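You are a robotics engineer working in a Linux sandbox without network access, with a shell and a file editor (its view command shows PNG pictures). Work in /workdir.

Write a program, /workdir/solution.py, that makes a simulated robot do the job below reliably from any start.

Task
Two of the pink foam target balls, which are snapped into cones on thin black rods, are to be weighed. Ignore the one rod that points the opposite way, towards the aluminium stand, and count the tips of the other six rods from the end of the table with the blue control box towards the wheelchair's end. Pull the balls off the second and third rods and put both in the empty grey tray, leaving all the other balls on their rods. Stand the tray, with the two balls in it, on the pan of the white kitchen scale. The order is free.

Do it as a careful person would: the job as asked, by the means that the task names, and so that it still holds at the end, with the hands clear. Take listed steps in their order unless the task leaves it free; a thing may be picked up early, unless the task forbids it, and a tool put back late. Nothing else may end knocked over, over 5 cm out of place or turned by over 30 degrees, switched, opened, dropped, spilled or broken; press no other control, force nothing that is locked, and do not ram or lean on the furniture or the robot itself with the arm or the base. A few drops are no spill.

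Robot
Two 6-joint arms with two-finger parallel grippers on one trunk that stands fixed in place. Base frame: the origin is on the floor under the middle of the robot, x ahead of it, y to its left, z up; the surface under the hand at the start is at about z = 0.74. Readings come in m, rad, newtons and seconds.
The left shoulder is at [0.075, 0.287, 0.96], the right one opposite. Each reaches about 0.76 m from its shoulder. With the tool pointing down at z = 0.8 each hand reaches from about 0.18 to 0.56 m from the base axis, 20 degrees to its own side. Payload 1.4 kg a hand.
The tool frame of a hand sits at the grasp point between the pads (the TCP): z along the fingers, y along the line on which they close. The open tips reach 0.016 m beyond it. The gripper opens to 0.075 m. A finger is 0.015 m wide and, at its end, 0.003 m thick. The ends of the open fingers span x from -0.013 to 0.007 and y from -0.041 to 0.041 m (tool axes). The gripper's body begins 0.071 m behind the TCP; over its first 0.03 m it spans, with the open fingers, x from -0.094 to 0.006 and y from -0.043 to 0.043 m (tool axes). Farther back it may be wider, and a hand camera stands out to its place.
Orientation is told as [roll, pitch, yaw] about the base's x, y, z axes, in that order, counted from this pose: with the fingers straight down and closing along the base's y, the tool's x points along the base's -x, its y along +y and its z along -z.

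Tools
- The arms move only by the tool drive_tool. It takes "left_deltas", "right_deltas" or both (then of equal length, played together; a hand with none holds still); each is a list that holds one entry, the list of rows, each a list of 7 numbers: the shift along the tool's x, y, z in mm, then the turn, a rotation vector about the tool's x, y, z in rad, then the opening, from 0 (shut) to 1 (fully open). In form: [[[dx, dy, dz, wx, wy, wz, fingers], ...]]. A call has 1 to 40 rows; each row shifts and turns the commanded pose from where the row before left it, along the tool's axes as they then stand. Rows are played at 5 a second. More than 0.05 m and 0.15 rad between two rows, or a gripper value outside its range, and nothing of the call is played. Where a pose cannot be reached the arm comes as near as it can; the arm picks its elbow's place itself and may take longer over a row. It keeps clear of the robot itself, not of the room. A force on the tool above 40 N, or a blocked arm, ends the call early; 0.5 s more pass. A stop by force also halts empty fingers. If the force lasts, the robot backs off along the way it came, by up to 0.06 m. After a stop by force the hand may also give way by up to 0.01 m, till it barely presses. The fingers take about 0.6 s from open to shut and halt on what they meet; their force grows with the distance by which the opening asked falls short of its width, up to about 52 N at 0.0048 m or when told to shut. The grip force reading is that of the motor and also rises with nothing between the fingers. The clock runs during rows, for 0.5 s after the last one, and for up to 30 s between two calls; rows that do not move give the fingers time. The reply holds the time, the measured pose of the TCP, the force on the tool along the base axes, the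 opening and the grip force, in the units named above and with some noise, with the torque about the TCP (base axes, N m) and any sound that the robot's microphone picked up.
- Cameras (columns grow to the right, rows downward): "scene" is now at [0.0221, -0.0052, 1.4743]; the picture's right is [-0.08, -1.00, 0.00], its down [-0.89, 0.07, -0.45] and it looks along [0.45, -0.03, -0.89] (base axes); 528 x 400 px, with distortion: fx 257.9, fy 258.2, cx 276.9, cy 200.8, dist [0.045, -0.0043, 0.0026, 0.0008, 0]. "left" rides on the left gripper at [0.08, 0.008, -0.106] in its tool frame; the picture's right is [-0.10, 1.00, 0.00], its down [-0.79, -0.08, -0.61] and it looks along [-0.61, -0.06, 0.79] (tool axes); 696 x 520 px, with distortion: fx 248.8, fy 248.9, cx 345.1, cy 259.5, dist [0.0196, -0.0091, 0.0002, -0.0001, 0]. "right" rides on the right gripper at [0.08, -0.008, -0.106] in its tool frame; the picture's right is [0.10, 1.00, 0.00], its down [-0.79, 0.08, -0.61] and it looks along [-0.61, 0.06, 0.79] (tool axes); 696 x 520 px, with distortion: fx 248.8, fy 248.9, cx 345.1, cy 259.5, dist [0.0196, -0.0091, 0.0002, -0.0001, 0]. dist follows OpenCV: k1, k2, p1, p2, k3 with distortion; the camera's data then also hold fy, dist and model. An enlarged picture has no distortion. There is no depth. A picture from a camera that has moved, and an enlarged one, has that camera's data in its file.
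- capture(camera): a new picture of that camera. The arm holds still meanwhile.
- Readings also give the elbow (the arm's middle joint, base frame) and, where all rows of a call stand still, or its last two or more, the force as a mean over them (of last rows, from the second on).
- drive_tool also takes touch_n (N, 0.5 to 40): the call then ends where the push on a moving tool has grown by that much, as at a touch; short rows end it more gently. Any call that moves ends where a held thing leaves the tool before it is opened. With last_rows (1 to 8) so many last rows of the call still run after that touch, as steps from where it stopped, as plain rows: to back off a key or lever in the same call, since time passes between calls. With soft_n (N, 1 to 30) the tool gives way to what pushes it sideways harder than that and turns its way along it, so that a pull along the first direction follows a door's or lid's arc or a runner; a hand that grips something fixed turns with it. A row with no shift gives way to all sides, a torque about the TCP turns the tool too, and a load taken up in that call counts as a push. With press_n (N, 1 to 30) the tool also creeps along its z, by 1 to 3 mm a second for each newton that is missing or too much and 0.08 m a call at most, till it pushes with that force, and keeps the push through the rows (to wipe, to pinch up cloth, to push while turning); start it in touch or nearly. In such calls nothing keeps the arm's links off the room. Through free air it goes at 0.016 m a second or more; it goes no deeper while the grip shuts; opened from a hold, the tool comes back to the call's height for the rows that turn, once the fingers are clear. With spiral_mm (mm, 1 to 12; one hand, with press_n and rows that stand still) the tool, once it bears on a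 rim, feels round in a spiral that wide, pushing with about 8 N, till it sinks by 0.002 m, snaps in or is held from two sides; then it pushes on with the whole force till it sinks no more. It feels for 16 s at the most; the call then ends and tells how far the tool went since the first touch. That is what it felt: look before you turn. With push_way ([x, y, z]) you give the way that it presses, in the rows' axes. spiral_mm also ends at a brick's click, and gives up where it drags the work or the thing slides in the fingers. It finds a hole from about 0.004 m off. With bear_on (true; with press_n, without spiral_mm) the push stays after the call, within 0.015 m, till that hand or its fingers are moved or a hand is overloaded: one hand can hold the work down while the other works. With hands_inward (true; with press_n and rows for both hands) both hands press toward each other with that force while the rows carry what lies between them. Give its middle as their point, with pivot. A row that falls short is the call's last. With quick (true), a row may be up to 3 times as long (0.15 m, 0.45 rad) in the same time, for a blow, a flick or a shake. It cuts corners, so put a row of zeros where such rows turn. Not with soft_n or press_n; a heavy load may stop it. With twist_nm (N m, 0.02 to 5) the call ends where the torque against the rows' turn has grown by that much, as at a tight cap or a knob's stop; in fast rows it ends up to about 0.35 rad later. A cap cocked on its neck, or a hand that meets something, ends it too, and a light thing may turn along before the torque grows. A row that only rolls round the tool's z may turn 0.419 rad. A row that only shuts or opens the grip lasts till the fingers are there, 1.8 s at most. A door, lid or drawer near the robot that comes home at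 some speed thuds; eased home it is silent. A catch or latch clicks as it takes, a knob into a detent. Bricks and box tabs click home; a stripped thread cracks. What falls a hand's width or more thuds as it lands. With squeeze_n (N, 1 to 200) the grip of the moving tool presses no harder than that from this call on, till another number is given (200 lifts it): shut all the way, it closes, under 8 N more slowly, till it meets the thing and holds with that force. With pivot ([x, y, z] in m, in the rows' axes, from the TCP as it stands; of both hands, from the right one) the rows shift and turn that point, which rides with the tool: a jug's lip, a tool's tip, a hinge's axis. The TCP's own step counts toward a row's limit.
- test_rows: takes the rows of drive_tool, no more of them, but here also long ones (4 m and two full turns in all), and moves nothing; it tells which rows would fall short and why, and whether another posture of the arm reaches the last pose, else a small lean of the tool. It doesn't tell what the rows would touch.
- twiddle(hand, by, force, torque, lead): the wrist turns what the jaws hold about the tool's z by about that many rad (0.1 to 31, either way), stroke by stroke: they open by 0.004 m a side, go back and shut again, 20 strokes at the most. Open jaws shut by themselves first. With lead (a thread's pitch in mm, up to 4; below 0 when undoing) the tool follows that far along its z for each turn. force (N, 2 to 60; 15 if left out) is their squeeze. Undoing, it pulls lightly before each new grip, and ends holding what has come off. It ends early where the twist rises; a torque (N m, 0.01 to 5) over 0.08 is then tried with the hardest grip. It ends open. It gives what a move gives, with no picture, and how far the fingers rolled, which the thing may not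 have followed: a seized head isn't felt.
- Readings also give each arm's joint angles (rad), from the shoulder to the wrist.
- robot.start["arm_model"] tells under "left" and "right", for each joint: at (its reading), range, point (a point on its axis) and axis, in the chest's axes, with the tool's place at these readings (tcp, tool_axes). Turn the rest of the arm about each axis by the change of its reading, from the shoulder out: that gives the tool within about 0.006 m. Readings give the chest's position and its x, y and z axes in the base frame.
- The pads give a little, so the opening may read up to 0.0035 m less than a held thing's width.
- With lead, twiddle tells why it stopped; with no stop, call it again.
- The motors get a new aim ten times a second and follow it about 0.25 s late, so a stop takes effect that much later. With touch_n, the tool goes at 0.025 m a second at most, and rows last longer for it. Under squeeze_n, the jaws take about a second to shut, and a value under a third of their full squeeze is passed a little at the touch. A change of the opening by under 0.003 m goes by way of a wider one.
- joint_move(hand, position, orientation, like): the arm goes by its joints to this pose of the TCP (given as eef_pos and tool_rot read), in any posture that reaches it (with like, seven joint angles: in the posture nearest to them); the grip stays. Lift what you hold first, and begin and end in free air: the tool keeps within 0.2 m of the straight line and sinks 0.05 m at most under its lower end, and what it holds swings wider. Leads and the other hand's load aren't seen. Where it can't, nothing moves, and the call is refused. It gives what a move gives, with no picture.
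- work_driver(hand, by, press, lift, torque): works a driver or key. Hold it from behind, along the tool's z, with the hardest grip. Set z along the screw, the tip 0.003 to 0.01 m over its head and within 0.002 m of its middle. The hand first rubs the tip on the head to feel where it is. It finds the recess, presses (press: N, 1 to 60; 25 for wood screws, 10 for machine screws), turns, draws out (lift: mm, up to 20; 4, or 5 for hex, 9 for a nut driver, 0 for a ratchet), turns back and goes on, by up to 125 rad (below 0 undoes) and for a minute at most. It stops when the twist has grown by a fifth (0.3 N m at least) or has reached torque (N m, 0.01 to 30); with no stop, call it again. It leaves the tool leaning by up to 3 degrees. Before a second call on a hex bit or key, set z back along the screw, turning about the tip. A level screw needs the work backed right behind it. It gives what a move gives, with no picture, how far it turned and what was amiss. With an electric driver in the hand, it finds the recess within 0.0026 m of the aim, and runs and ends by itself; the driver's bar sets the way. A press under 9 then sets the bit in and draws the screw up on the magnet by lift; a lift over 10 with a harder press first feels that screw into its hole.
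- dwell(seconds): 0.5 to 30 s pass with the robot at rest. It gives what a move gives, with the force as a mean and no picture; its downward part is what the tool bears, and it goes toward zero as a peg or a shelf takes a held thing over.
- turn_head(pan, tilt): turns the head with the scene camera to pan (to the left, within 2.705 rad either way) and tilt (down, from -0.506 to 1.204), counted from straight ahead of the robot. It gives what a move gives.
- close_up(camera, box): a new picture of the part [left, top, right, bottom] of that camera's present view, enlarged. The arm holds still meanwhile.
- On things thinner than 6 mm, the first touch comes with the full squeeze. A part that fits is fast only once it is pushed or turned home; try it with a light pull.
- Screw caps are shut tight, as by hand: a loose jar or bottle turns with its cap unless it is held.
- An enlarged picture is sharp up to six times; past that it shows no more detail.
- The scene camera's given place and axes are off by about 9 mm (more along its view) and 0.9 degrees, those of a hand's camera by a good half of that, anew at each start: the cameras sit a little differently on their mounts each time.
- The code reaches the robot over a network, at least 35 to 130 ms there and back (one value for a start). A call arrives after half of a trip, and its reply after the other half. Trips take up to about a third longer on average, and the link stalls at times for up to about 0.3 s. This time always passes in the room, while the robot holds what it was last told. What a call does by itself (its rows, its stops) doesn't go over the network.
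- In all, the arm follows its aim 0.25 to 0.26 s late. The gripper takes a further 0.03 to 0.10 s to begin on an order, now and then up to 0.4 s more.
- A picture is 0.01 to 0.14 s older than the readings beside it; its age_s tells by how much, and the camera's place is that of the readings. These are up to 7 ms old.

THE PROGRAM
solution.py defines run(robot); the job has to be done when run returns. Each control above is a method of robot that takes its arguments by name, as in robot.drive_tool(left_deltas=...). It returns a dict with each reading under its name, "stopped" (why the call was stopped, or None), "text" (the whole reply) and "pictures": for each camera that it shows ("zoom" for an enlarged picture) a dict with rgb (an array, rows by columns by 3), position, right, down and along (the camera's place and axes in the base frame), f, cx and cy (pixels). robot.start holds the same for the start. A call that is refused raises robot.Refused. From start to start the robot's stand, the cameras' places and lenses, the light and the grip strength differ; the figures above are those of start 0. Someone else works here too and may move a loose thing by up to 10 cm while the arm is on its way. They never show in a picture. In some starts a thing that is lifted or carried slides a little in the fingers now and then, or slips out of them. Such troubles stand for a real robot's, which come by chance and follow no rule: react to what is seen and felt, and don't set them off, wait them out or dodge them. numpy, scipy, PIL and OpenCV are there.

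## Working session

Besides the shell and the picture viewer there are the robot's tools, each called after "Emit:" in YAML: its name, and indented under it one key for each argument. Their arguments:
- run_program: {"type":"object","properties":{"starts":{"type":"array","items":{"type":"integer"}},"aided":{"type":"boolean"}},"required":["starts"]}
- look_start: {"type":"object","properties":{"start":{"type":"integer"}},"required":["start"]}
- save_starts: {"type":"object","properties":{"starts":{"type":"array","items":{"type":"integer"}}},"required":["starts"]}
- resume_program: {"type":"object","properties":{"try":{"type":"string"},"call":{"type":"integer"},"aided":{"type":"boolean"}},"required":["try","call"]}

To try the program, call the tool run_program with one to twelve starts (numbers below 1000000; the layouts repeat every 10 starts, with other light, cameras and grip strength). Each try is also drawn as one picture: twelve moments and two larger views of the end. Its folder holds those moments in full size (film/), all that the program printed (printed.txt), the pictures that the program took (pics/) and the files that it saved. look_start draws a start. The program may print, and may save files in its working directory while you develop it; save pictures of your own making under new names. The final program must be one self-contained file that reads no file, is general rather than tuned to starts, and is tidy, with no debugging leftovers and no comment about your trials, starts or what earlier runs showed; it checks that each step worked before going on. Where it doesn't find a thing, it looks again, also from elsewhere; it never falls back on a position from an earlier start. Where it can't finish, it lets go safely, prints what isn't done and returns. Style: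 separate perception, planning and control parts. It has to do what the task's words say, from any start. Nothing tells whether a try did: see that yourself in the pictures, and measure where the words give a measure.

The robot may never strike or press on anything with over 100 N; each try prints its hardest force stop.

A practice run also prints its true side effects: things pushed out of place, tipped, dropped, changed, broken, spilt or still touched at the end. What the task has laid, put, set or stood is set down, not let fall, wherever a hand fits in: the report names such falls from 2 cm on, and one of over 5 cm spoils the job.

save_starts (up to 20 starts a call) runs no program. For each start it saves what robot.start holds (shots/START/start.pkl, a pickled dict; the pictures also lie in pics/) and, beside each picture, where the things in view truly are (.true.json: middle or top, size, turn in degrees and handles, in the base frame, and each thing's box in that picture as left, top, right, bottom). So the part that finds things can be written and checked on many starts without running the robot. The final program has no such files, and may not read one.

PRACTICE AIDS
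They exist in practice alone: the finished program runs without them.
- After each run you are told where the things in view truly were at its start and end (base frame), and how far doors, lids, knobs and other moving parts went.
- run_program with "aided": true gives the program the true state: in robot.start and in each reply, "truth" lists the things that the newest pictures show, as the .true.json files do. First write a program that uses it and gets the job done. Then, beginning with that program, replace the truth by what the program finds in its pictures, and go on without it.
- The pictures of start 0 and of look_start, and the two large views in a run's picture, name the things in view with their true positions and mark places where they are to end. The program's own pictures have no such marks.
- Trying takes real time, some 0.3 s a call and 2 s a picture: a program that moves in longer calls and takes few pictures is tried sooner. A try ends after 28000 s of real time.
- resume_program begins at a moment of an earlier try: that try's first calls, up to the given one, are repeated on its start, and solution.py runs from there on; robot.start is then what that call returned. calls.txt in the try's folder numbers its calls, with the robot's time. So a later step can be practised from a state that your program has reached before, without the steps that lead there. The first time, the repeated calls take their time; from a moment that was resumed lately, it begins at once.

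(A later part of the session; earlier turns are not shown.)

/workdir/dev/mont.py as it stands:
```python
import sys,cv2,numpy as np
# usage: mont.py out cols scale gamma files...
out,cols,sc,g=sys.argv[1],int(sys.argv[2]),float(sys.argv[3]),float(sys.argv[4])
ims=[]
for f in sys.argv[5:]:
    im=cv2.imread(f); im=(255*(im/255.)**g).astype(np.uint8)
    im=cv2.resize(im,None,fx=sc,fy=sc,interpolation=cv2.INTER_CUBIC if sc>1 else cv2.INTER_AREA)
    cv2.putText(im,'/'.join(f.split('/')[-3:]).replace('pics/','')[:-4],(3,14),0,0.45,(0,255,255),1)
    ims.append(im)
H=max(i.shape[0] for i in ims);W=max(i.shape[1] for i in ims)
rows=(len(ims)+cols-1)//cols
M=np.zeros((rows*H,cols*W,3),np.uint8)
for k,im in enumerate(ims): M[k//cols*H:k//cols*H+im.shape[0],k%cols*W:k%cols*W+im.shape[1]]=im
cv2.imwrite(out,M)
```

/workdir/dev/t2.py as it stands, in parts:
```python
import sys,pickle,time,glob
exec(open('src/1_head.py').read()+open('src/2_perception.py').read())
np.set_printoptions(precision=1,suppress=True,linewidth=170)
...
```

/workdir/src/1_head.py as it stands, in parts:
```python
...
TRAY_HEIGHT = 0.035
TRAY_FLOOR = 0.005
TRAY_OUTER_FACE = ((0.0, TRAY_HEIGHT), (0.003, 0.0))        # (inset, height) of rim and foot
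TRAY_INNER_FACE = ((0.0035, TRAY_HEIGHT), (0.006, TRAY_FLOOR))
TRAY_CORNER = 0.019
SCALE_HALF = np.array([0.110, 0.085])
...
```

View /workdir/start0/pics/000_scene.png

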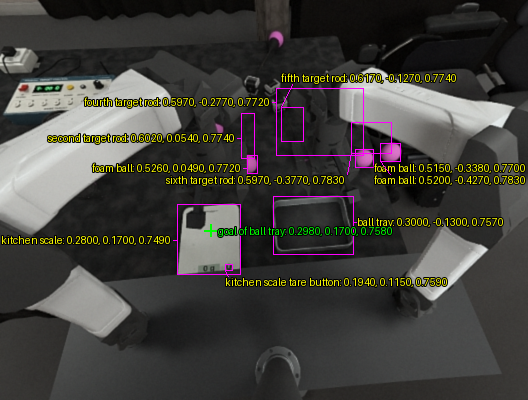

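```bash
cd /workdir; ls runs/005_start1 runs/005_start1/film runs/005_start1/pics | head -120; cat runs/005_start1/say.txt | cut -c1-220 | head -60
```

```text
runs/005_start1:
calls.txt
film
film.png
log.pkl
pics
printed.txt
say.txt
solution.py

runs/005_start1/film:
00_0s.png
01_19s.png
02_28s.png
03_42s.png
04_60s.png
05_71s.png
06_86s.png
07_97s.png
08_114s.png
09_128s.png
10_135s.png
11_146s.png

runs/005_start1/pics:
000_left.json
000_left.png
000_right.json
000_right.png
000_scene.json
000_scene.png
007_left.json
007_left.png
008_zoom.json
008_zoom.png
010_left.json
010_left.png
011_zoom.json
011_zoom.png
019_left.json
019_left.png
023_left.json
023_left.png
025_left.json
025_left.png
032_left.json
032_left.png
034_left.json
034_left.png
035_scene.json
035_scene.png
039_left.json
039_left.png
044_left.json
044_left.png
048_left.json
048_left.png
050_left.json
050_left.png
053_left.json
053_left.png
055_left.json
055_left.png
056_scene.json
056_scene.png
058_left.json
058_left.png
060_left.json
060_left.png
062_left.json
062_left.png
065_left.json
065_left.png
067_left.json
067_left.png
069_left.json
069_left.png
071_left.json
071_left.png
074_left.json
074_left.png
079_right.json
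079_right.png
080_zoom.json
080_zoom.png
082_right.json
082_right.png
083_zoom.json
083_zoom.png
091_right.json
091_right.png
099_right.json
099_right.png
103_right.json
103_right.png
109_right.json
109_right.png
112_right.json
112_right.png
113_scene.json
113_scene.png
117_right.json
117_right.png
122_right.json
122_right.png
126_right.json
126_right.png
129_right.json
129_right.png
131_right.json
131_right.png
133_right.json
133_right.png
134_scene.json
134_scene.png
136_right.json
136_right.png
138_right.json
138_right.png
140_right.json
t=2.2 left pos [0.2455 0.4178 1.0003] err [-4.5 -2.2  0.3] rot [0.004, 0.012, 0.0] F [-3.1, -2.5, -3.4] w 0.0751 0.0 stop None []
t=3.1 right pos [ 0.2529 -0.4238  1.0014] err [ 2.9 -3.8  1.4] rot [-0.007, -0.003, -0.001] F [1.1, -1.9, 2.1] w 0.0751 0.1 stop None []
t=7.6 left pos [0.4695 0.0431 0.8857] err [-2.696   0.1274  1.5019] rot [0.003, -0.543, 0.052] F [-6.5, 6.0, -1.3] w 0.0751 0.2 stop None []
t=9.2 left pos [0.5093 0.1059 0.8298] err [ 2.3211 -1.7385  7.5177] rot [0.002, -0.562, 0.064] F [0.5, -0.5, 1.7] w 0.0751 0.2 stop None []
t=11.2 left pos [ 0.5102 -0.0107  0.8273] err [-1.761  -0.911   4.0596] rot [-0.007, -0.55, 0.058] F [-8.9, 7.2, 0.5] w 0.0751 0.0 stop None []
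cam [ 0.0774  0.0009 -0.113 ]
t=13.5 left pos [0.5407 0.0479 0.8144] err [-1.4382  0.8662 -7.1834] rot [0.016, -0.538, 0.056] F [6.6, -4.8, -0.8] w 0.0751 0.0 stop None []
t=14.2 left pos [0.5396 0.0488 0.8165] err [ -3.9765   2.6324 -12.2668] rot [0.019, -0.532, 0.054] F [-0.4, -0.1, -2.4] w 0.0751 0.0 stop None []
t=15.0 left pos [0.5428 0.046  0.8248] err [-3.3147  1.5986 -9.0502] rot [0.016, -0.539, 0.056] F [-0.7, 1.2, -2.2] w 0.0751 0.0 stop None []
t=15.8 left pos [0.5431 0.0463 0.8247] err [-2.3529  0.8648 -5.9336] rot [0.014, -0.539, 0.056] F [3.0, -2.1, -1.4] w 0.0751 0.0 stop None []
t=16.6 left pos [0.5434 0.0462 0.8233] err [-1.0911  0.0309 -4.217 ] rot [0.012, -0.543, 0.057] F [4.3, -4.0, 0.1] w 0.0751 0.1 stop None []
t=17.3 left pos [0.542  0.0478 0.8198] err [-1.2294  0.7971 -6.0005] rot [0.014, -0.539, 0.056] F [4.4, -3.7, 0.3] w 0.0751 0.1 stop None []
   truth [('fifth target rod', [0.667, -0.127, 0.774], None, None, 0.0), ('second target rod', [0.652, 0.054, 0.774], None, None, 0.0), ('ball tray', [0.35, -0.13, 0.757], 0.0, 0, None), ('foam ball', [0.576, 0.049, 0.77
  ball [0.577  0.057  0.7642] in tool [-1.8692  6.2683 65.9803]
t=18.8 left pos [0.5562 0.0561 0.7953] err [-3.7859  0.9917  1.0773] rot [0.009, -0.546, 0.059] F [-8.0, 4.3, 0.5] w 0.0751 0.1 stop None []
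t=19.6 left pos [0.5592 0.0554 0.7891] err [-3.3424  0.4862  1.9551] rot [0.009, -0.548, 0.059] F [-7.0, 4.0, 0.2] w 0.0751 0.0 stop None []
   truth [('fifth target rod', [0.667, -0.127, 0.774], None, None, 0.0), ('second target rod', [0.652, 0.054, 0.774], None, None, 0.0), ('ball tray', [0.35, -0.13, 0.757], 0.0, 0, None), ('foam ball', [0.576, 0.049, 0.77
  ball [0.5789 0.0556 0.7638] in tool [-3.5728 -1.2885 31.8215]
t=21.2 left pos [0.5767 0.0546 0.7628] err [-2.9474 -0.3229  2.5324] rot [0.009, -0.548, 0.059] F [-12.0, 6.4, 1.9] w 0.0751 0.1 stop None []
   truth [('fifth target rod', [0.667, -0.127, 0.774], None, None, 0.0), ('second target rod', [0.652, 0.054, 0.774], None, None, 0.0), ('ball tray', [0.35, -0.13, 0.757], 0.0, 0, None), ('foam ball', [0.576, 0.049, 0.77
  ball [0.5805 0.0539 0.7643] in tool [-3.9293 -0.9016  0.6685]
t=22.2 left pos [0.5798 0.0542 0.7634] err [-1.0469  0.1008  3.2309] rot [0.004, -0.554, 0.061] F [-11.5, 5.5, 1.7] w 0.0751 0.1 stop None []
t=23.0 left pos [0.581  0.053  0.7643] err [ 2.0536 -0.6755  4.8294] rot [0.0, -0.559, 0.063] F [-0.1, -0.8, 0.4] w 0.0751 0.1 stop None []
t=23.8 left pos [0.5755 0.0545 0.7574] err [-0.3458  0.0482 -0.4721] rot [0.007, -0.55, 0.058] F [7.3, -3.6, -0.3] w 0.0751 0.0 stop None []
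t=24.6 left pos [0.5753 0.0556 0.7577] err [-2.9453  1.8719 -5.4737] rot [0.012, -0.543, 0.058] F [-3.4, 1.8, -1.7] w 0.0751 0.0 stop None []
t=25.3 left pos [0.5796 0.054  0.7653] err [-1.2448  2.0956 -2.8752] rot [0.005, -0.55, 0.061] F [-3.8, 2.3, -0.5] w 0.0751 0.1 stop None []
   truth [('fifth target rod', [0.667, -0.127, 0.774], None, None, 0.0), ('second target rod', [0.652, 0.054, 0.774], None, None, 0.0), ('ball tray', [0.35, -0.13, 0.757], 0.0, 0, None), ('foam ball', [0.576, 0.049, 0.77
  ball [0.5806 0.0545 0.765 ] in tool [-0.718   0.3994  0.7617]
t=27.4 left pos [0.5796 0.0534 0.7662] err None rot [0.003, -0.546, 0.058] F [-11.7, 7.2, 0.9] w 0.0464 6.0 stop None []
   truth [('fifth target rod', [0.667, -0.127, 0.774], None, None, 0.0), ('second target rod', [0.652, 0.052, 0.774], None, None, -0.3), ('ball tray', [0.35, -0.13, 0.757], 0.0, 0, None), ('foam ball', [0.576, 0.048, 0.7
  ball [0.5723 0.0447 0.7679] in tool [ 5.7191 -8.2609 -5.5423]
t=28.6 left pos [0.5785 0.0521 0.7632] err [ 3.6451  0.5434 -4.9752] rot [-0.007, -0.558, 0.061] F [9.7, -5.2, 0.8] w 0.0347 11.8 stop None []
[] {"left joints allow a turn about the tool's z of"}
t=29.6 left pos [0.5775 0.0512 0.7642] err [ 8.635  -0.0088 -3.9752] rot [-0.014, -0.573, 0.064] F [2.5, 0.2, -0.6] w 0.0284 20.9 stop None []
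[] {"left joints allow a turn about the tool's z of"}
t=30.6 left pos [0.5707 0.053  0.7644] err [ 7.825   2.139  -3.7752] rot [-0.003, -0.564, 0.059] F [8.2, -3.6, -0.6] w 0.0284 21.0 stop None []
[] {"left joints allow a turn about the tool's z of", 'heard'}
   truth [('fifth target rod', [0.667, -0.127, 0.774], None, None, 0.0), ('second target rod', [0.652, 0.054, 0.774], None, None, -0.0), ('ball tray', [0.35, -0.13, 0.757], 0.0, 0, None), ('foam ball', [0.567, 0.05, 0.76
  ball [0.5328 0.0311 0.7796] in tool [ 24.9376 -19.6864 -33.7182]
t=31.6 left pos [0.5538 0.0545 0.7588] err [-3.0851  3.9868 -9.3752] rot [0.015, -0.529, 0.047] F [6.4, -3.1, -0.1] w 0.0284 21.1 stop None []
[] {"left joints allow a turn about the tool's z of"}
t=32.6 left pos [0.5478 0.0541 0.7593] err [-3.0952  3.9346 -8.8752] rot [0.012, -0.529, 0.047] F [6.3, -3.1, -0.1] w 0.0284 21.1 stop None []
[] {"left joints allow a turn about the tool's z of"}
t=33.6 left pos [0.5425 0.0526 0.7598] err [-2.4053  2.7824 -8.3752] rot [0.01, -0.527, 0.049] F [7.1, -4.5, 1.0] w 0.0284 20.8 stop None []
[] {"left joints allow a turn about the tool's z of"}
   truth [('fifth target rod', [0.667, -0.127, 0.774], None, None, 0.0), ('second target rod', [0.652, 0.054, 0.774], None, None, -0.0), ('ball tray', [0.35, -0.13, 0.757], 0.0, 0, None), ('foam ball', [0.54, 0.049, 0.76
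  ball [0.5111 0.0319 0.7738] in tool [ 20.9254 -18.8657 -28.5487]
t=34.7 left pos [0.5354 0.0522 0.759 ] err [-3.5154  2.7302 -9.1752] rot [0.008, -0.525, 0.049] F [2.8, -1.0, 0.7] w 0.0284 21.2 stop None []
[] {"left joints allow a turn about the tool's z of"}
t=35.6 left pos [0.5297 0.0519 0.7602] err [-3.2255  2.778  -7.9752] rot [0.008, -0.525, 0.047] F [6.1, -2.8, 0.0] w 0.0284 21.3 stop None []
[] {"left joints allow a turn about the tool's z of"}
t=36.6 left pos [0.5237 0.0519 0.759 ] err [-3.2356  3.1258 -9.1752] rot [0.008, -0.525, 0.047] F [4.7, -3.0, 1.4] w 0.0284 21.1 stop None []
[] {"left joints allow a turn about the tool's z of"}
   truth [('fifth target rod', [0.667, -0.127, 0.774], None, None, 0.0), ('second target rod', [0.652, 0.054, 0.774], None, None, -0.0), ('ball tray', [0.35, -0.13, 0.757], 0.0, 0, None), ('foam ball', [0.521, 0.048, 0.7
  ball [ 0.49   -0.0493  0.7765] in tool [ 24.4325 -99.1837 -35.1935]
t=37.7 left pos [0.518  0.051  0.7598] err [-2.9457  2.5736 -8.3752] rot [0.008, -0.527, 0.049] F [7.9, -4.7, -0.5] w 0.0284 20.9 stop None []
[] {"left joints allow a turn about the tool's z of"}
   truth [('fifth target rod', [0.667, -0.127, 0.774], None, None, 0.0), ('second target rod', [0.652, 0.054, 0.774], None, None, -0.0), ('ball tray', [0.35, -0.13, 0.757], 0.0, 0, None), ('foam ball', [0.516, 0.047, 0.7
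  ball [0.4866 0.0304 0.7738] in tool [ 20.8918 -18.8469 -28.5399]
t=39.0 left pos [0.5157 0.0518 0.8104] err [ -5.2457   3.3736 -11.6   ] rot [0.008, -0.525, 0.049] F [-2.3, 2.7, -1.8] w 0.0284 20.8 stop None []
```

```bash
cd /workdir; P=runs/005_start1/pics; ls $P | grep png | tr '\n' ' '; python dev/mont.py view/a.png 4 0.56 0.6 $P/007_left.png $P/032_left.png $P/050_left.png $P/055_left.png $P/065_left.png $P/071_left.png $P/074_left.png $P/133_right.png $P/142_right.png $(ls $P/1[5-9]*_left.png | head -7)
```

```text
000_left.png 000_right.png 000_scene.png 007_left.png 008_zoom.png 010_left.png 011_zoom.png 019_left.png 023_left.png 025_left.png 032_left.png 034_left.png 035_scene.png 039_left.png 044_left.png 048_left.png 050_left.png 053_left.png 055_left.png 056_scene.png 058_left.png 060_left.png 062_left.png 065_left.png 067_left.png 069_left.png 071_left.png 074_left.png 079_right.png 080_zoom.png 082_right.png 083_zoom.png 091_right.png 099_right.png 103_right.png 109_right.png 112_right.png 113_scene.png 117_right.png 122_right.png 126_right.png 129_right.png 131_right.png 133_right.png 134_scene.png 136_right.png 138_right.png 140_right.png 143_right.png 145_right.png 147_right.png 149_right.png 151_right.png 154_scene.png 158_left.png 162_left.png 164_left.png 166_left.png 168_left.png 171_left.png 172_scene.png 174_left.png 175_scene.png 177_left.png 179_left.png 181_left.png 183_left.png 185_left.png 187_left.png 190_left.png 192_scene.png [ WARN:0@0.259] global loadsave.cpp:275 findDecoder imread_('runs/005_start1/pics/142_right.png'): can't open/read file: check file path/integrity
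Traceback (most recent call last):
  File "/workdir/dev/mont.py", line 6, in <module>
    im=cv2.imread(f); im=(255*(im/255.)**g).astype(np.uint8)
                               ~~^~~~~
TypeError: unsupported operand type(s) for /: 'NoneType' and 'float'
```

View /workdir/view/a.png

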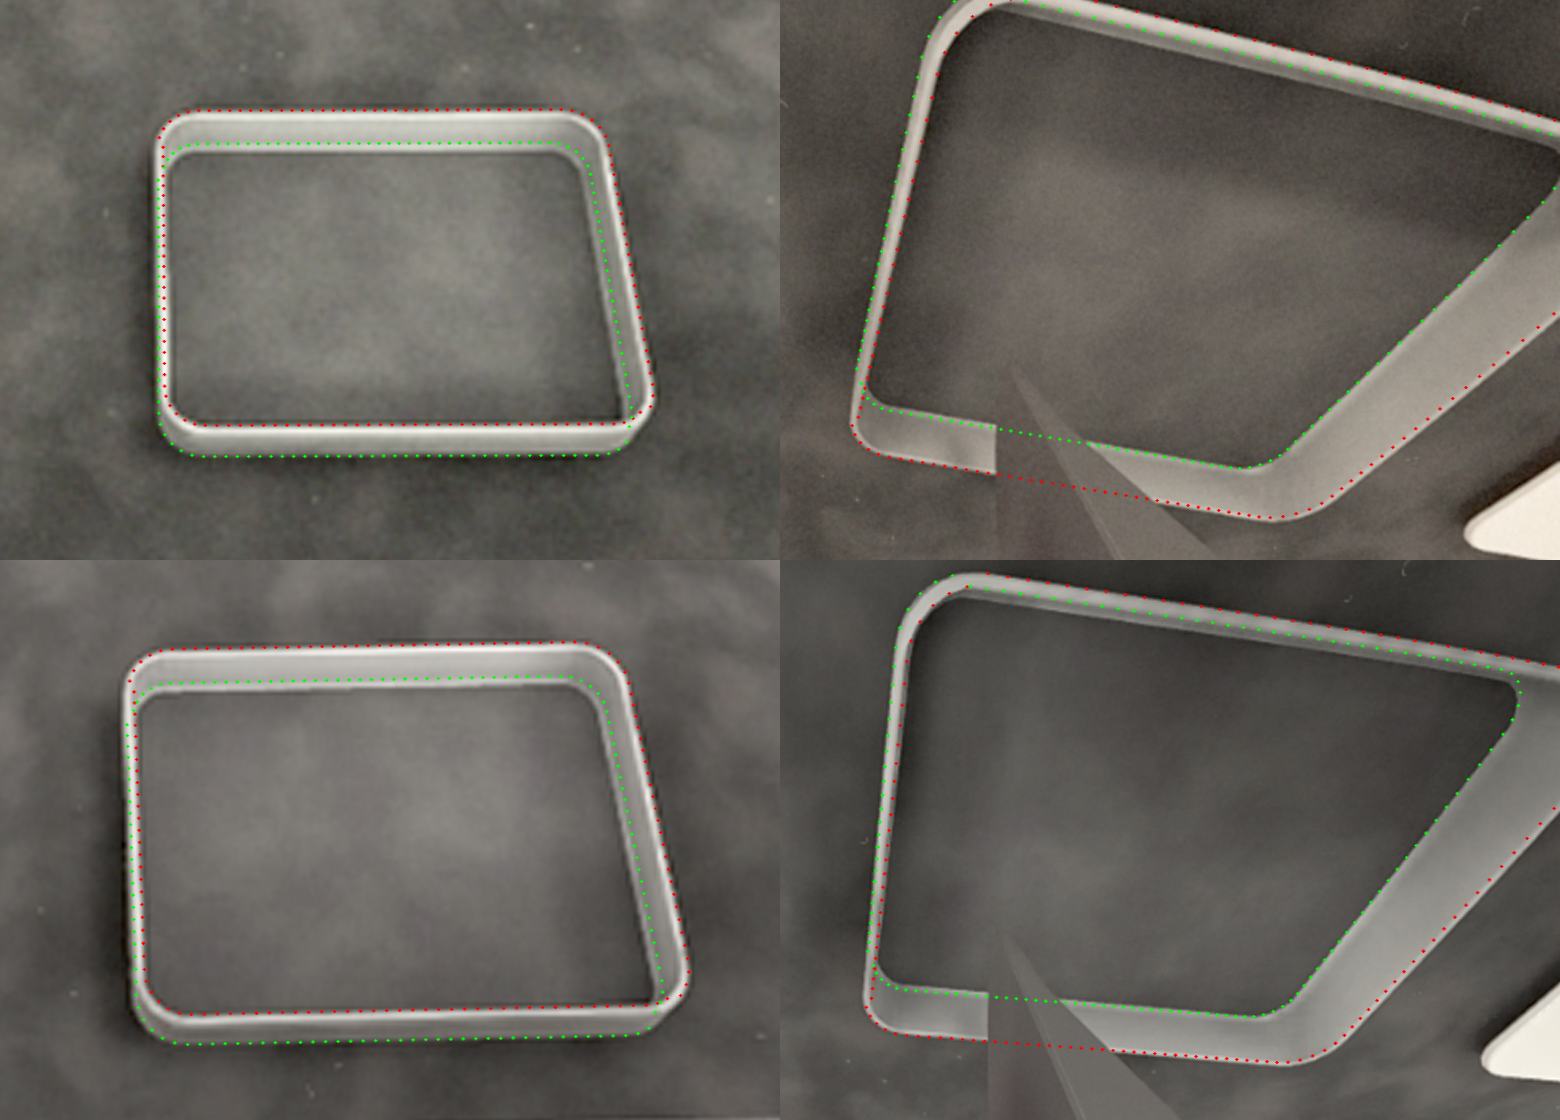

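```bash
cd /workdir; python - <<'E'
s=open('src/1_head.py').read()
s=s.replace("((0.0, TRAY_HEIGHT), (0.003, 0.0))        #","((0.0, TRAY_HEIGHT), (0.001, 0.0))        #")
s=s.replace("((0.0035, TRAY_HEIGHT), (0.006, TRAY_FLOOR))","((0.0032, TRAY_HEIGHT), (0.0056, TRAY_FLOOR))")
s=s.replace("TRAY_CORNER = 0.019","TRAY_CORNER = 0.0206").replace("TRAY_FLOOR = 0.005\n","TRAY_FLOOR = 0.0046\n")
open('src/1_head.py','w').write(s)
E
python dev/t2.py; cp view/a.png view/b.png; python -c "
import cv2; im=cv2.imread('view/b.png'); cv2.imwrite('view/b.png',cv2.resize(im,None,fx=.7,fy=.7,interpolation=cv2.INTER_AREA))"
P=runs/005_start1/pics; python dev/mont.py view/a.png 4 0.56 0.6 $P/007_left.png $P/032_left.png $P/050_left.png $P/055_left.png $P/065_left.png $P/071_left.png $P/074_left.png $P/133_right.png $P/143_right.png $P/158_left.png $P/162_left.png $P/171_left.png $P/174_left.png $P/185_left.png $P/187_left.png $P/190_left.png
```

```text
(array([ 344.4, -124. ,  743.4]), np.float64(4.580295765952233), np.float64(0.84375))
(array([ 295.6, -142. ,  736.4]), np.float64(1.2014352109285091), np.float64(0.9097222222222222))
```

View /workdir/view/a.png

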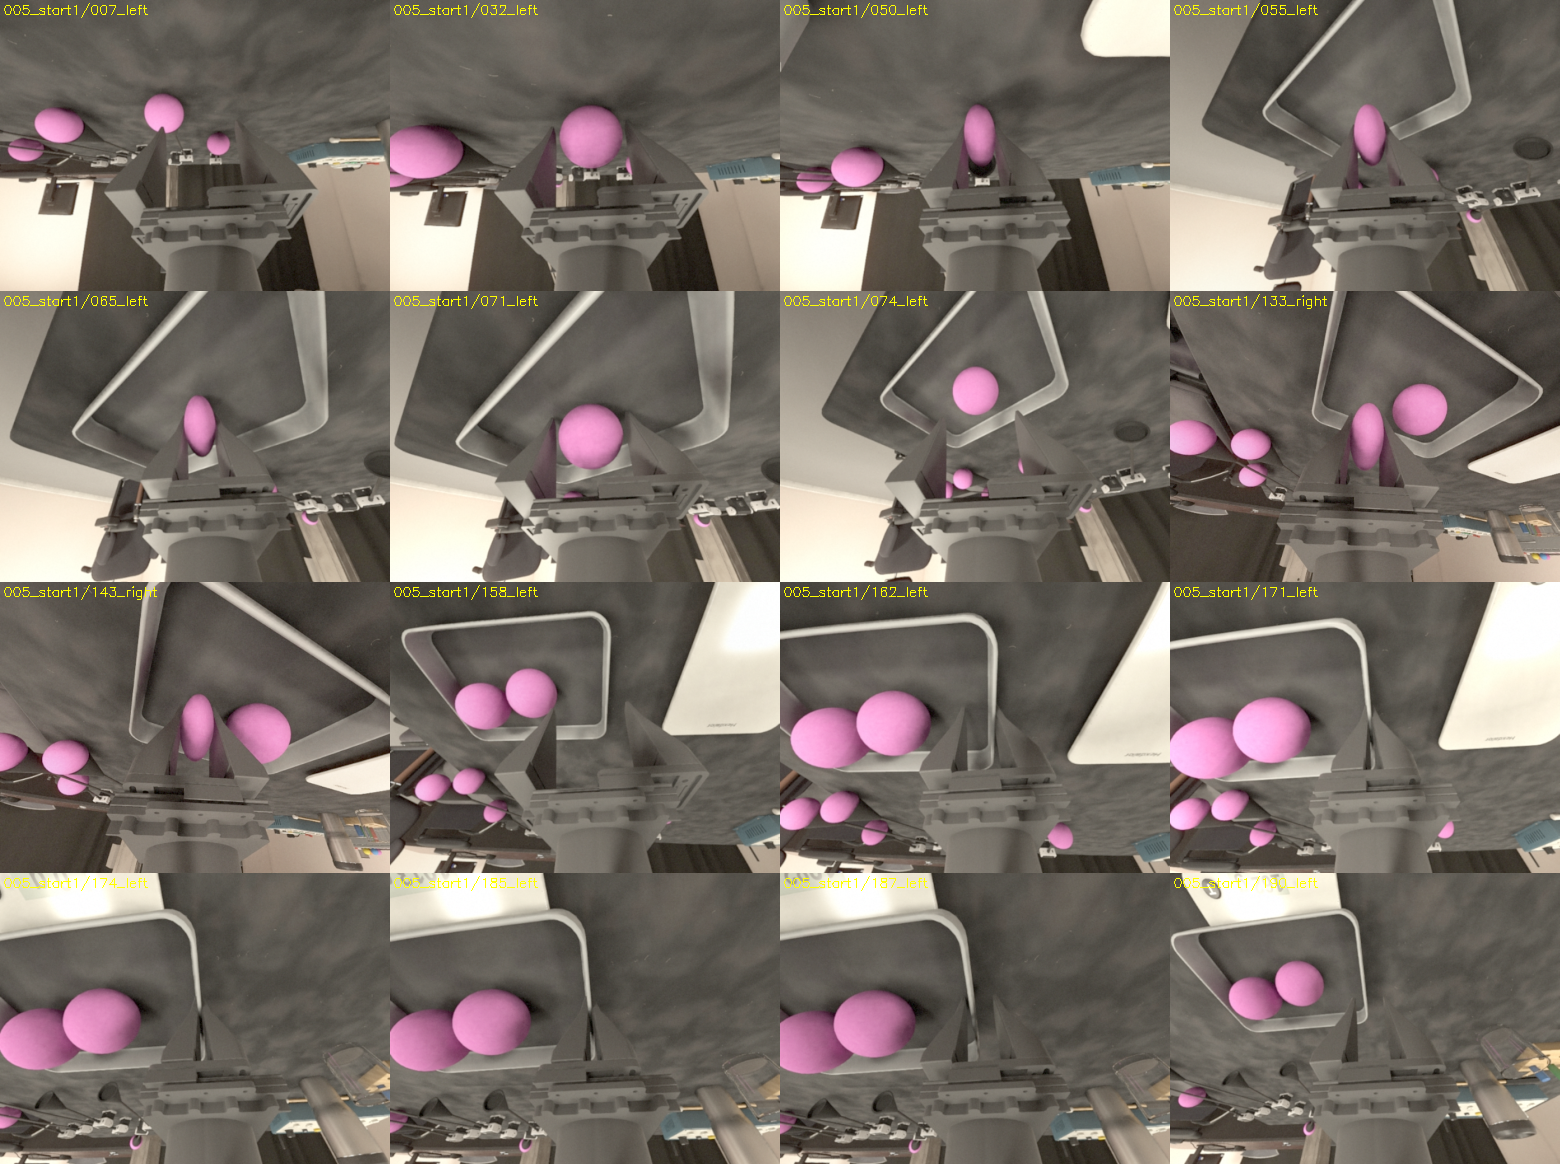

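View /workdir/view/b.png

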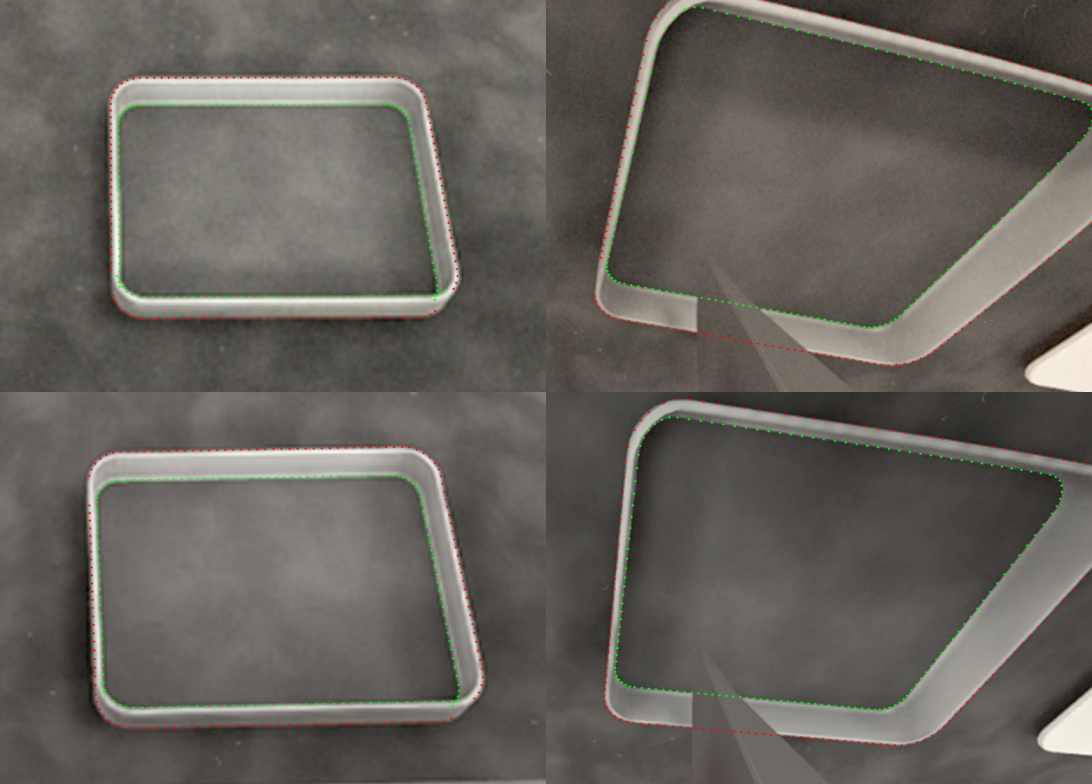

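```bash
cd /workdir; P=runs/005_start1/pics; python dev/mont.py view/a.png 3 1 0.7 $P/056_scene.png $P/134_scene.png $P/154_scene.png $P/172_scene.png $P/175_scene.png $P/192_scene.png; python - <<'E'
import pickle
log=pickle.load(open('runs/005_start1/log.pkl','rb'))
print(log[0][2].keys()); print(log[5][2]['text']); print(log[0][2]['arm_model']['left'])
E
```

```text
dict_keys(['stopped', 'text', 'time', 'left_eef_pos', 'left_tool_rot', 'left_ft_force', 'left_moment', 'left_width', 'left_grip_force', 'left_joint angles', 'left_elbow', 'right_eef_pos', 'right_tool_rot', 'right_ft_force', 'right_moment', 'right_width', 'right_grip_force', 'right_joint angles', 'right_elbow', 'chest position', 'chest axes', 'head pan, tilt', 'truth', 'pictures', 'arm_model'])
time: 9.2
left_eef_pos: [0.5093, 0.1059, 0.8298]
left_tool_rot: [0.002, -0.562, 0.064]
left_ft_force: [0.5, -0.5, 1.7]
left_moment: [0.05, 0.05, 0.11]
left_width: 0.0751
left_grip_force: 0.2
left_joint angles: [0.461, 0.66, 0.0, 1.6, 0.384, 1.843, 0.456]
left_elbow: [0.223, 0.2191, 1.1681]
right_eef_pos: [0.2528, -0.4236, 1.0013]
right_tool_rot: [-0.005, -0.003, 0.0]
right_ft_force: [2.3, -1.7, 2.1]
right_moment: [0.02, -0.04, 0.03]
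right_width: 0.0751
right_grip_force: 0.0
right_joint angles: [-0.48, -0.021, 0.0, 1.763, 1.396, 1.574, -0.478]
right_elbow: [0.0731, -0.3068, 1.224]
left joints allow a turn about the tool's z of: [2.618, -1.571]
chest position: [0.0, -0.0, 0.9599]
chest axes: [[1.0, 0.0, 0.0], [0.0, 1.0, 0.0], [0.0, 0.0, 1.0]]
head pan, tilt: [0.0, 0.951]
{'at': [0.47997, 0.18553, 0.0, 1.44094, 1.51983, 1.56451, 0.47962], 'range': [[-2.58309, 3.01942], [-1.53589, 2.05949], [0.0, 0.0], [0.03491, 3.05433], [-1.53589, 1.53589], [0.03491, 3.10669], [-2.05949, 2.05949]], 'point': [[0.06, 0.3, -0.0409], [0.0777, 0.2907, 0.0], [0.0777, 0.2907, 0.0], [0.1209, 0.2683, 0.2595], [0.3409, 0.1537, 0.3057], [0.3756, 0.1357, 0.2316], [0.3403, 0.1538, 0.1964]], 'axis': [[0.0, 0.0, -1.0], [0.4618, 0.887, 0.0], [0.0, 0.0, 0.0], [0.4618, 0.887, 0.0], [0.4618, 0.887, 0.0], [0.887, -0.4618, -0.0047], [0.007, 0.0034, 1.0]], 'slides': [False, False, False, False, False, False, False], 'tcp': [0.2954, 0.1534, 0.0658], 'tool_axes': [[-1.0, 0.0005, 0.007], [0.0005, 1.0, -0.0034], [-0.007, -0.0034, -1.0]]}
```

View /workdir/view/a.png

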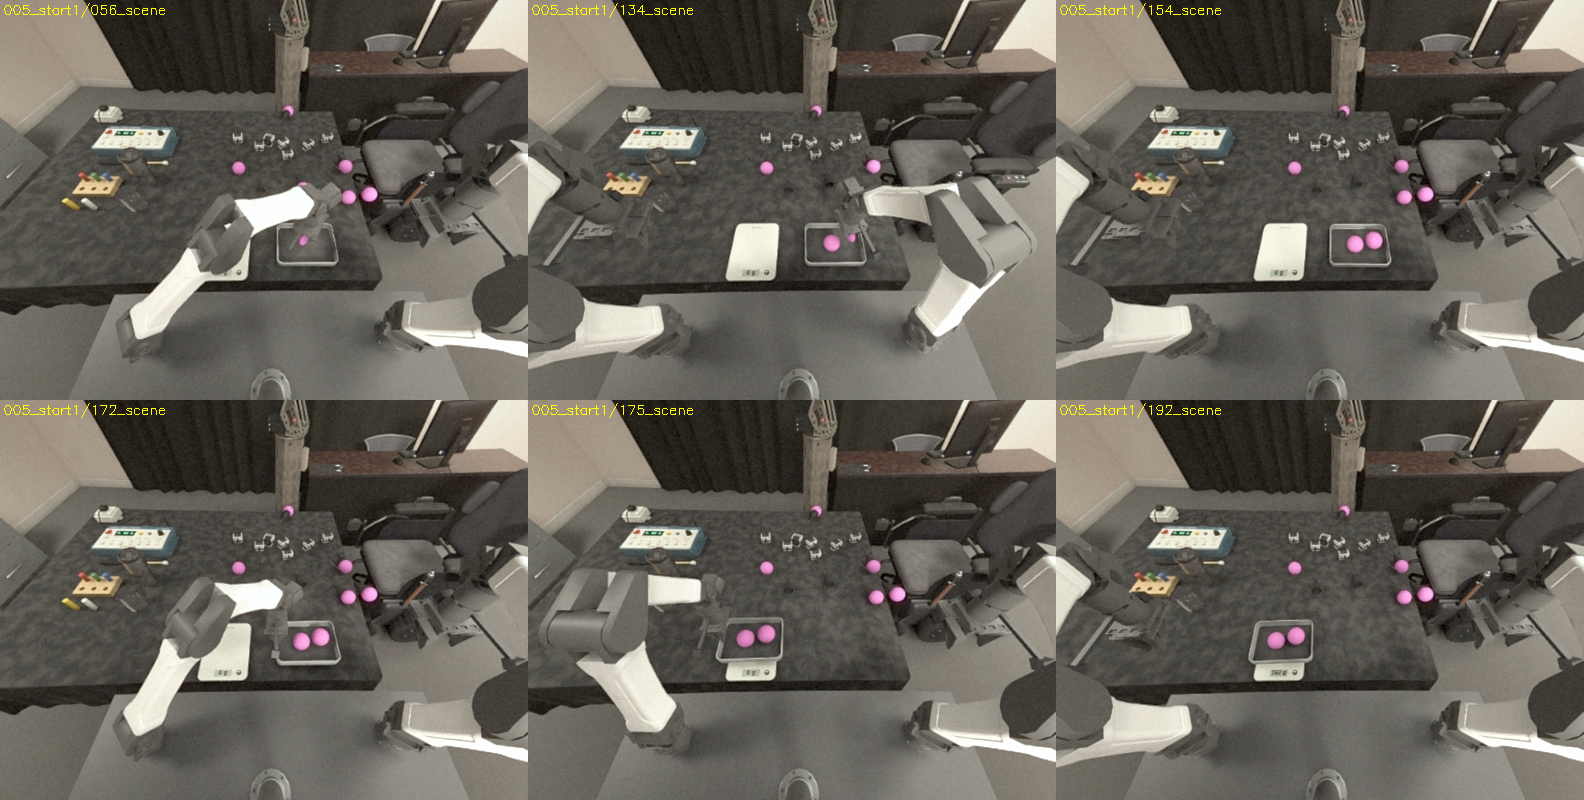

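```bash
cd /workdir; grep -n "left pos\|truth" runs/005_start1/say.txt | tail -34 | sed -e "s/('fifth[^)]*),//; s/('second[^)]*),//" | cut -c1-230; python - <<'E'
import pickle
log=pickle.load(open('runs/004_start1/log.pkl','rb'))
for n,k,o in log:
    if n=='close_up': p=o['pictures']['zoom']; print(k,p['rgb'].shape,p['f'],p['cx'],p['cy'])
E
```

```text
180:   truth [  ('ball tray', [0.346, -0.118, 0.757], -1.0, 0, None), ('foam ball', [0.356, -0.175, 0.776], -81.0, 68, None), ('foam ball', [0.342, -0.103, 0.775], -125.0, 75, None)]
182:t=117.7 left pos [ 0.346  -0.0196  0.8305] err [-4.   0.4  3.5] rot [-0.012, 0.003, -0.004] F [-7.5, 6.8, 0.1] w 0.0751 0.0 stop None []
183:t=118.5 left pos [ 0.3494 -0.0212  0.8258] err [-4.6 -0.8  2.3] rot [-0.011, 0.005, -0.002] F [-7.4, 7.2, 0.2] w 0.0751 0.1 stop None []
184:t=119.3 left pos [ 0.3499 -0.0207  0.8261] err [-4.7 -1.5  1.4] rot [-0.011, 0.005, 0.0] F [-3.8, 3.3, -1.1] w 0.0751 0.0 stop None []
185:   truth [  ('ball tray', [0.346, -0.118, 0.757], -1.0, 0, None), ('foam ball', [0.342, -0.103, 0.775], -125.0, 75, None), ('foam ball', [0.356, -0.175, 0.776], -81.0, 68, None)]
186:t=121.3 left pos [ 0.3485 -0.0208  0.7676] err [-1.5 -0.8  2.6] rot [-0.012, -0.004, -0.003] F [3.8, -4.4, 0.2] w 0.0391 0.1 stop None []
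187:t=122.1 left pos [ 0.3496 -0.0196  0.766 ] err [-1.9 -0.4  3.6] rot [-0.007, -0.006, -0.002] F [-2.7, 4.0, 2.1] w 0.0301 0.1 stop None []
188:   truth [  ('ball tray', [0.346, -0.124, 0.757], -1.0, 0, None), ('foam ball', [0.342, -0.106, 0.775], -125.0, 79, None), ('foam ball', [0.356, -0.178, 0.776], -81.0, 66, None)]
189:t=123.6 left pos [ 0.3477 -0.0168  0.7646] err None rot [0.003, 0.005, -0.004] F [-3.8, 2.6, 1.8] w 0.0025 52.9 stop None []
190:   truth [  ('ball tray', [0.348, -0.134, 0.76], 1.0, 2, None), ('foam ball', [0.343, -0.113, 0.777], -124.0, 85, None), ('foam ball', [0.36, -0.184, 0.78], -76.0, 73, None)]
191:t=125.0 left pos [ 0.3436 -0.0121  0.7672] err [ -7.9   7.1 -10.2] rot [0.026, 0.023, -0.003] F [-1.8, 0.9, -2.7] w 0.0025 52.7 stop None []
192:   truth [  ('ball tray', [0.344, -0.128, 0.759], 1.0, 1, None), ('foam ball', [0.339, -0.108, 0.777], -124.0, 83, None), ('foam ball', [0.356, -0.179, 0.778], -76.0, 73, None)]
193:t=126.5 left pos [ 0.3433 -0.0106  0.7779] err [ -8.2   8.6 -14.5] rot [0.035, 0.029, -0.002] F [4.8, -4.2, -4.0] w 0.0025 52.9 stop None []
194:   truth [  ('ball tray', [0.343, -0.127, 0.769], 1.0, 1, None), ('foam ball', [0.338, -0.107, 0.786], -124.0, 82, None), ('foam ball', [0.356, -0.179, 0.786], -76.0, 73, None)]
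195:t=128.2 left pos [ 0.3431 -0.0107  0.7975] err [ -8.4   8.5 -14.9] rot [0.037, 0.031, -0.004] F [-0.2, -0.3, -4.0] w 0.0025 52.7 stop None []
196:   truth [  ('ball tray', [0.344, -0.127, 0.788], 1.0, 2, None), ('foam ball', [0.339, -0.107, 0.806], -124.0, 82, None), ('foam ball', [0.356, -0.179, 0.806], -76.0, 73, None)]
197:t=134.9 left pos [0.3478 0.283  0.8067] err [-3.7  2.2 -5.7] rot [0.017, 0.012, 0.0] F [2.7, -0.5, -3.7] w 0.0025 52.8 stop None []
198:   truth [  ('ball tray', [0.353, 0.173, 0.798], 2.0, 1, None), ('foam ball', [0.347, 0.193, 0.816], -124.0, 84, None), ('foam ball', [0.365, 0.121, 0.816], -75.0, 75, None)]
199:t=136.4 left pos [0.3511 0.2842 0.7969] err [-0.4  3.4 -0.5] rot [0.015, -0.007, 0.0] F [0.2, 0.0, 1.0] w 0.0025 52.9 stop None []
200:   truth [  ('ball tray', [0.356, 0.174, 0.789], 2.0, 2, None), ('foam ball', [0.35, 0.194, 0.807], -124.0, 85, None), ('foam ball', [0.368, 0.123, 0.807], -75.0, 76, None)]
201:t=137.5 left pos [0.3508 0.2835 0.7901] err [-0.7  2.7 -0.3] rot [0.015, -0.007, -0.002] F [-0.3, 0.5, -0.3] w 0.0025 52.7 stop None []
202:   truth [  ('ball tray', [0.356, 0.174, 0.782], 2.0, 2, None), ('foam ball', [0.35, 0.194, 0.8], -124.0, 85, None), ('foam ball', [0.367, 0.123, 0.8], -75.0, 76, None)]
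203:t=138.5 left pos [0.351  0.2828 0.7847] err [-0.5  2.   1.3] rot [0.01, -0.005, -0.002] F [-0.9, -1.1, 2.2] w 0.0025 53.2 stop None []
204:   truth [  ('ball tray', [0.356, 0.173, 0.778], 1.0, 2, None), ('foam ball', [0.35, 0.193, 0.796], -124.0, 85, None), ('foam ball', [0.367, 0.122, 0.797], -75.0, 76, None)]
205:t=139.6 left pos [0.3506 0.2827 0.7831] err [-0.9  1.9  6.7] rot [0.009, -0.002, 0.0] F [-1.6, -0.3, 5.3] w 0.0025 52.5 stop None []
206:   truth [  ('ball tray', [0.355, 0.173, 0.777], 1.0, 1, None), ('foam ball', [0.349, 0.193, 0.795], -124.0, 85, None), ('foam ball', [0.367, 0.121, 0.796], -75.0, 75, None)]
207:t=140.7 left pos [0.3503 0.2824 0.7813] err [-1.2  1.6 11.9] rot [0.009, 0.002, -0.002] F [-0.5, 0.6, 9.3] w 0.0025 53.2 stop None []
208:   truth [  ('ball tray', [0.355, 0.173, 0.776], 1.0, 0, None), ('foam ball', [0.349, 0.193, 0.793], -124.0, 84, None), ('foam ball', [0.367, 0.121, 0.794], -76.0, 74, None)]
209:t=141.7 left pos [0.3512 0.2828 0.7786] err [-0.3  2.   9.2] rot [0.009, 0.002, -0.002] F [0.0, -0.3, 8.0] w 0.0293 0.0 stop None []
210:   truth [  ('ball tray', [0.355, 0.167, 0.776], 2.0, 0, None), ('foam ball', [0.349, 0.189, 0.793], -124.0, 87, None), ('foam ball', [0.367, 0.117, 0.794], -76.0, 73, None)]
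211:t=143.4 left pos [0.3472 0.2829 0.8633] err [-4.3  2.1 -6.1] rot [0.011, 0.014, -0.002] F [-0.3, 0.6, -1.5] w 0.0295 0.1 stop None []
212:   truth [  ('ball tray', [0.355, 0.167, 0.775], 2.0, 0, None), ('foam ball', [0.349, 0.189, 0.793], -124.0, 87, None), ('foam ball', [0.367, 0.117, 0.794], -76.0, 73, None)]
213:t=146.2 left pos [0.2466 0.4224 0.9958] err [-3.4  2.4 -4.2] rot [0.003, 0.017, 0.002] F [-1.0, -1.5, -3.1] w 0.0295 0.1 stop None []
214:   truth [  ('ball tray', [0.355, 0.167, 0.775], 2.0, 0, None), ('foam ball', [0.349, 0.189, 0.793], -124.0, 87, None), ('foam ball', [0.367, 0.117, 0.794], -76.0, 73, None)]
{'camera': 'scene', 'box': [195, 103, 371, 236]} (399, 528, 3) 607.8 246.2 293.2
{'camera': 'scene', 'box': [145, 142, 409, 342]} (399, 528, 3) 409.3 264.1 119.3
{'camera': 'left', 'box': [210, 196, 349, 300]} (517, 696, 3) 1238.0 672.8 315.6
{'camera': 'left', 'box': [342, 185, 481, 289]} (517, 696, 3) 1238.9 19.0 370.2
{'camera': 'right', 'box': [208, 187, 347, 291]} (517, 696, 3) 1238.9 682.6 360.2
{'camera': 'right', 'box': [340, 197, 479, 301]} (517, 696, 3) 1238.9 28.8 310.8
```

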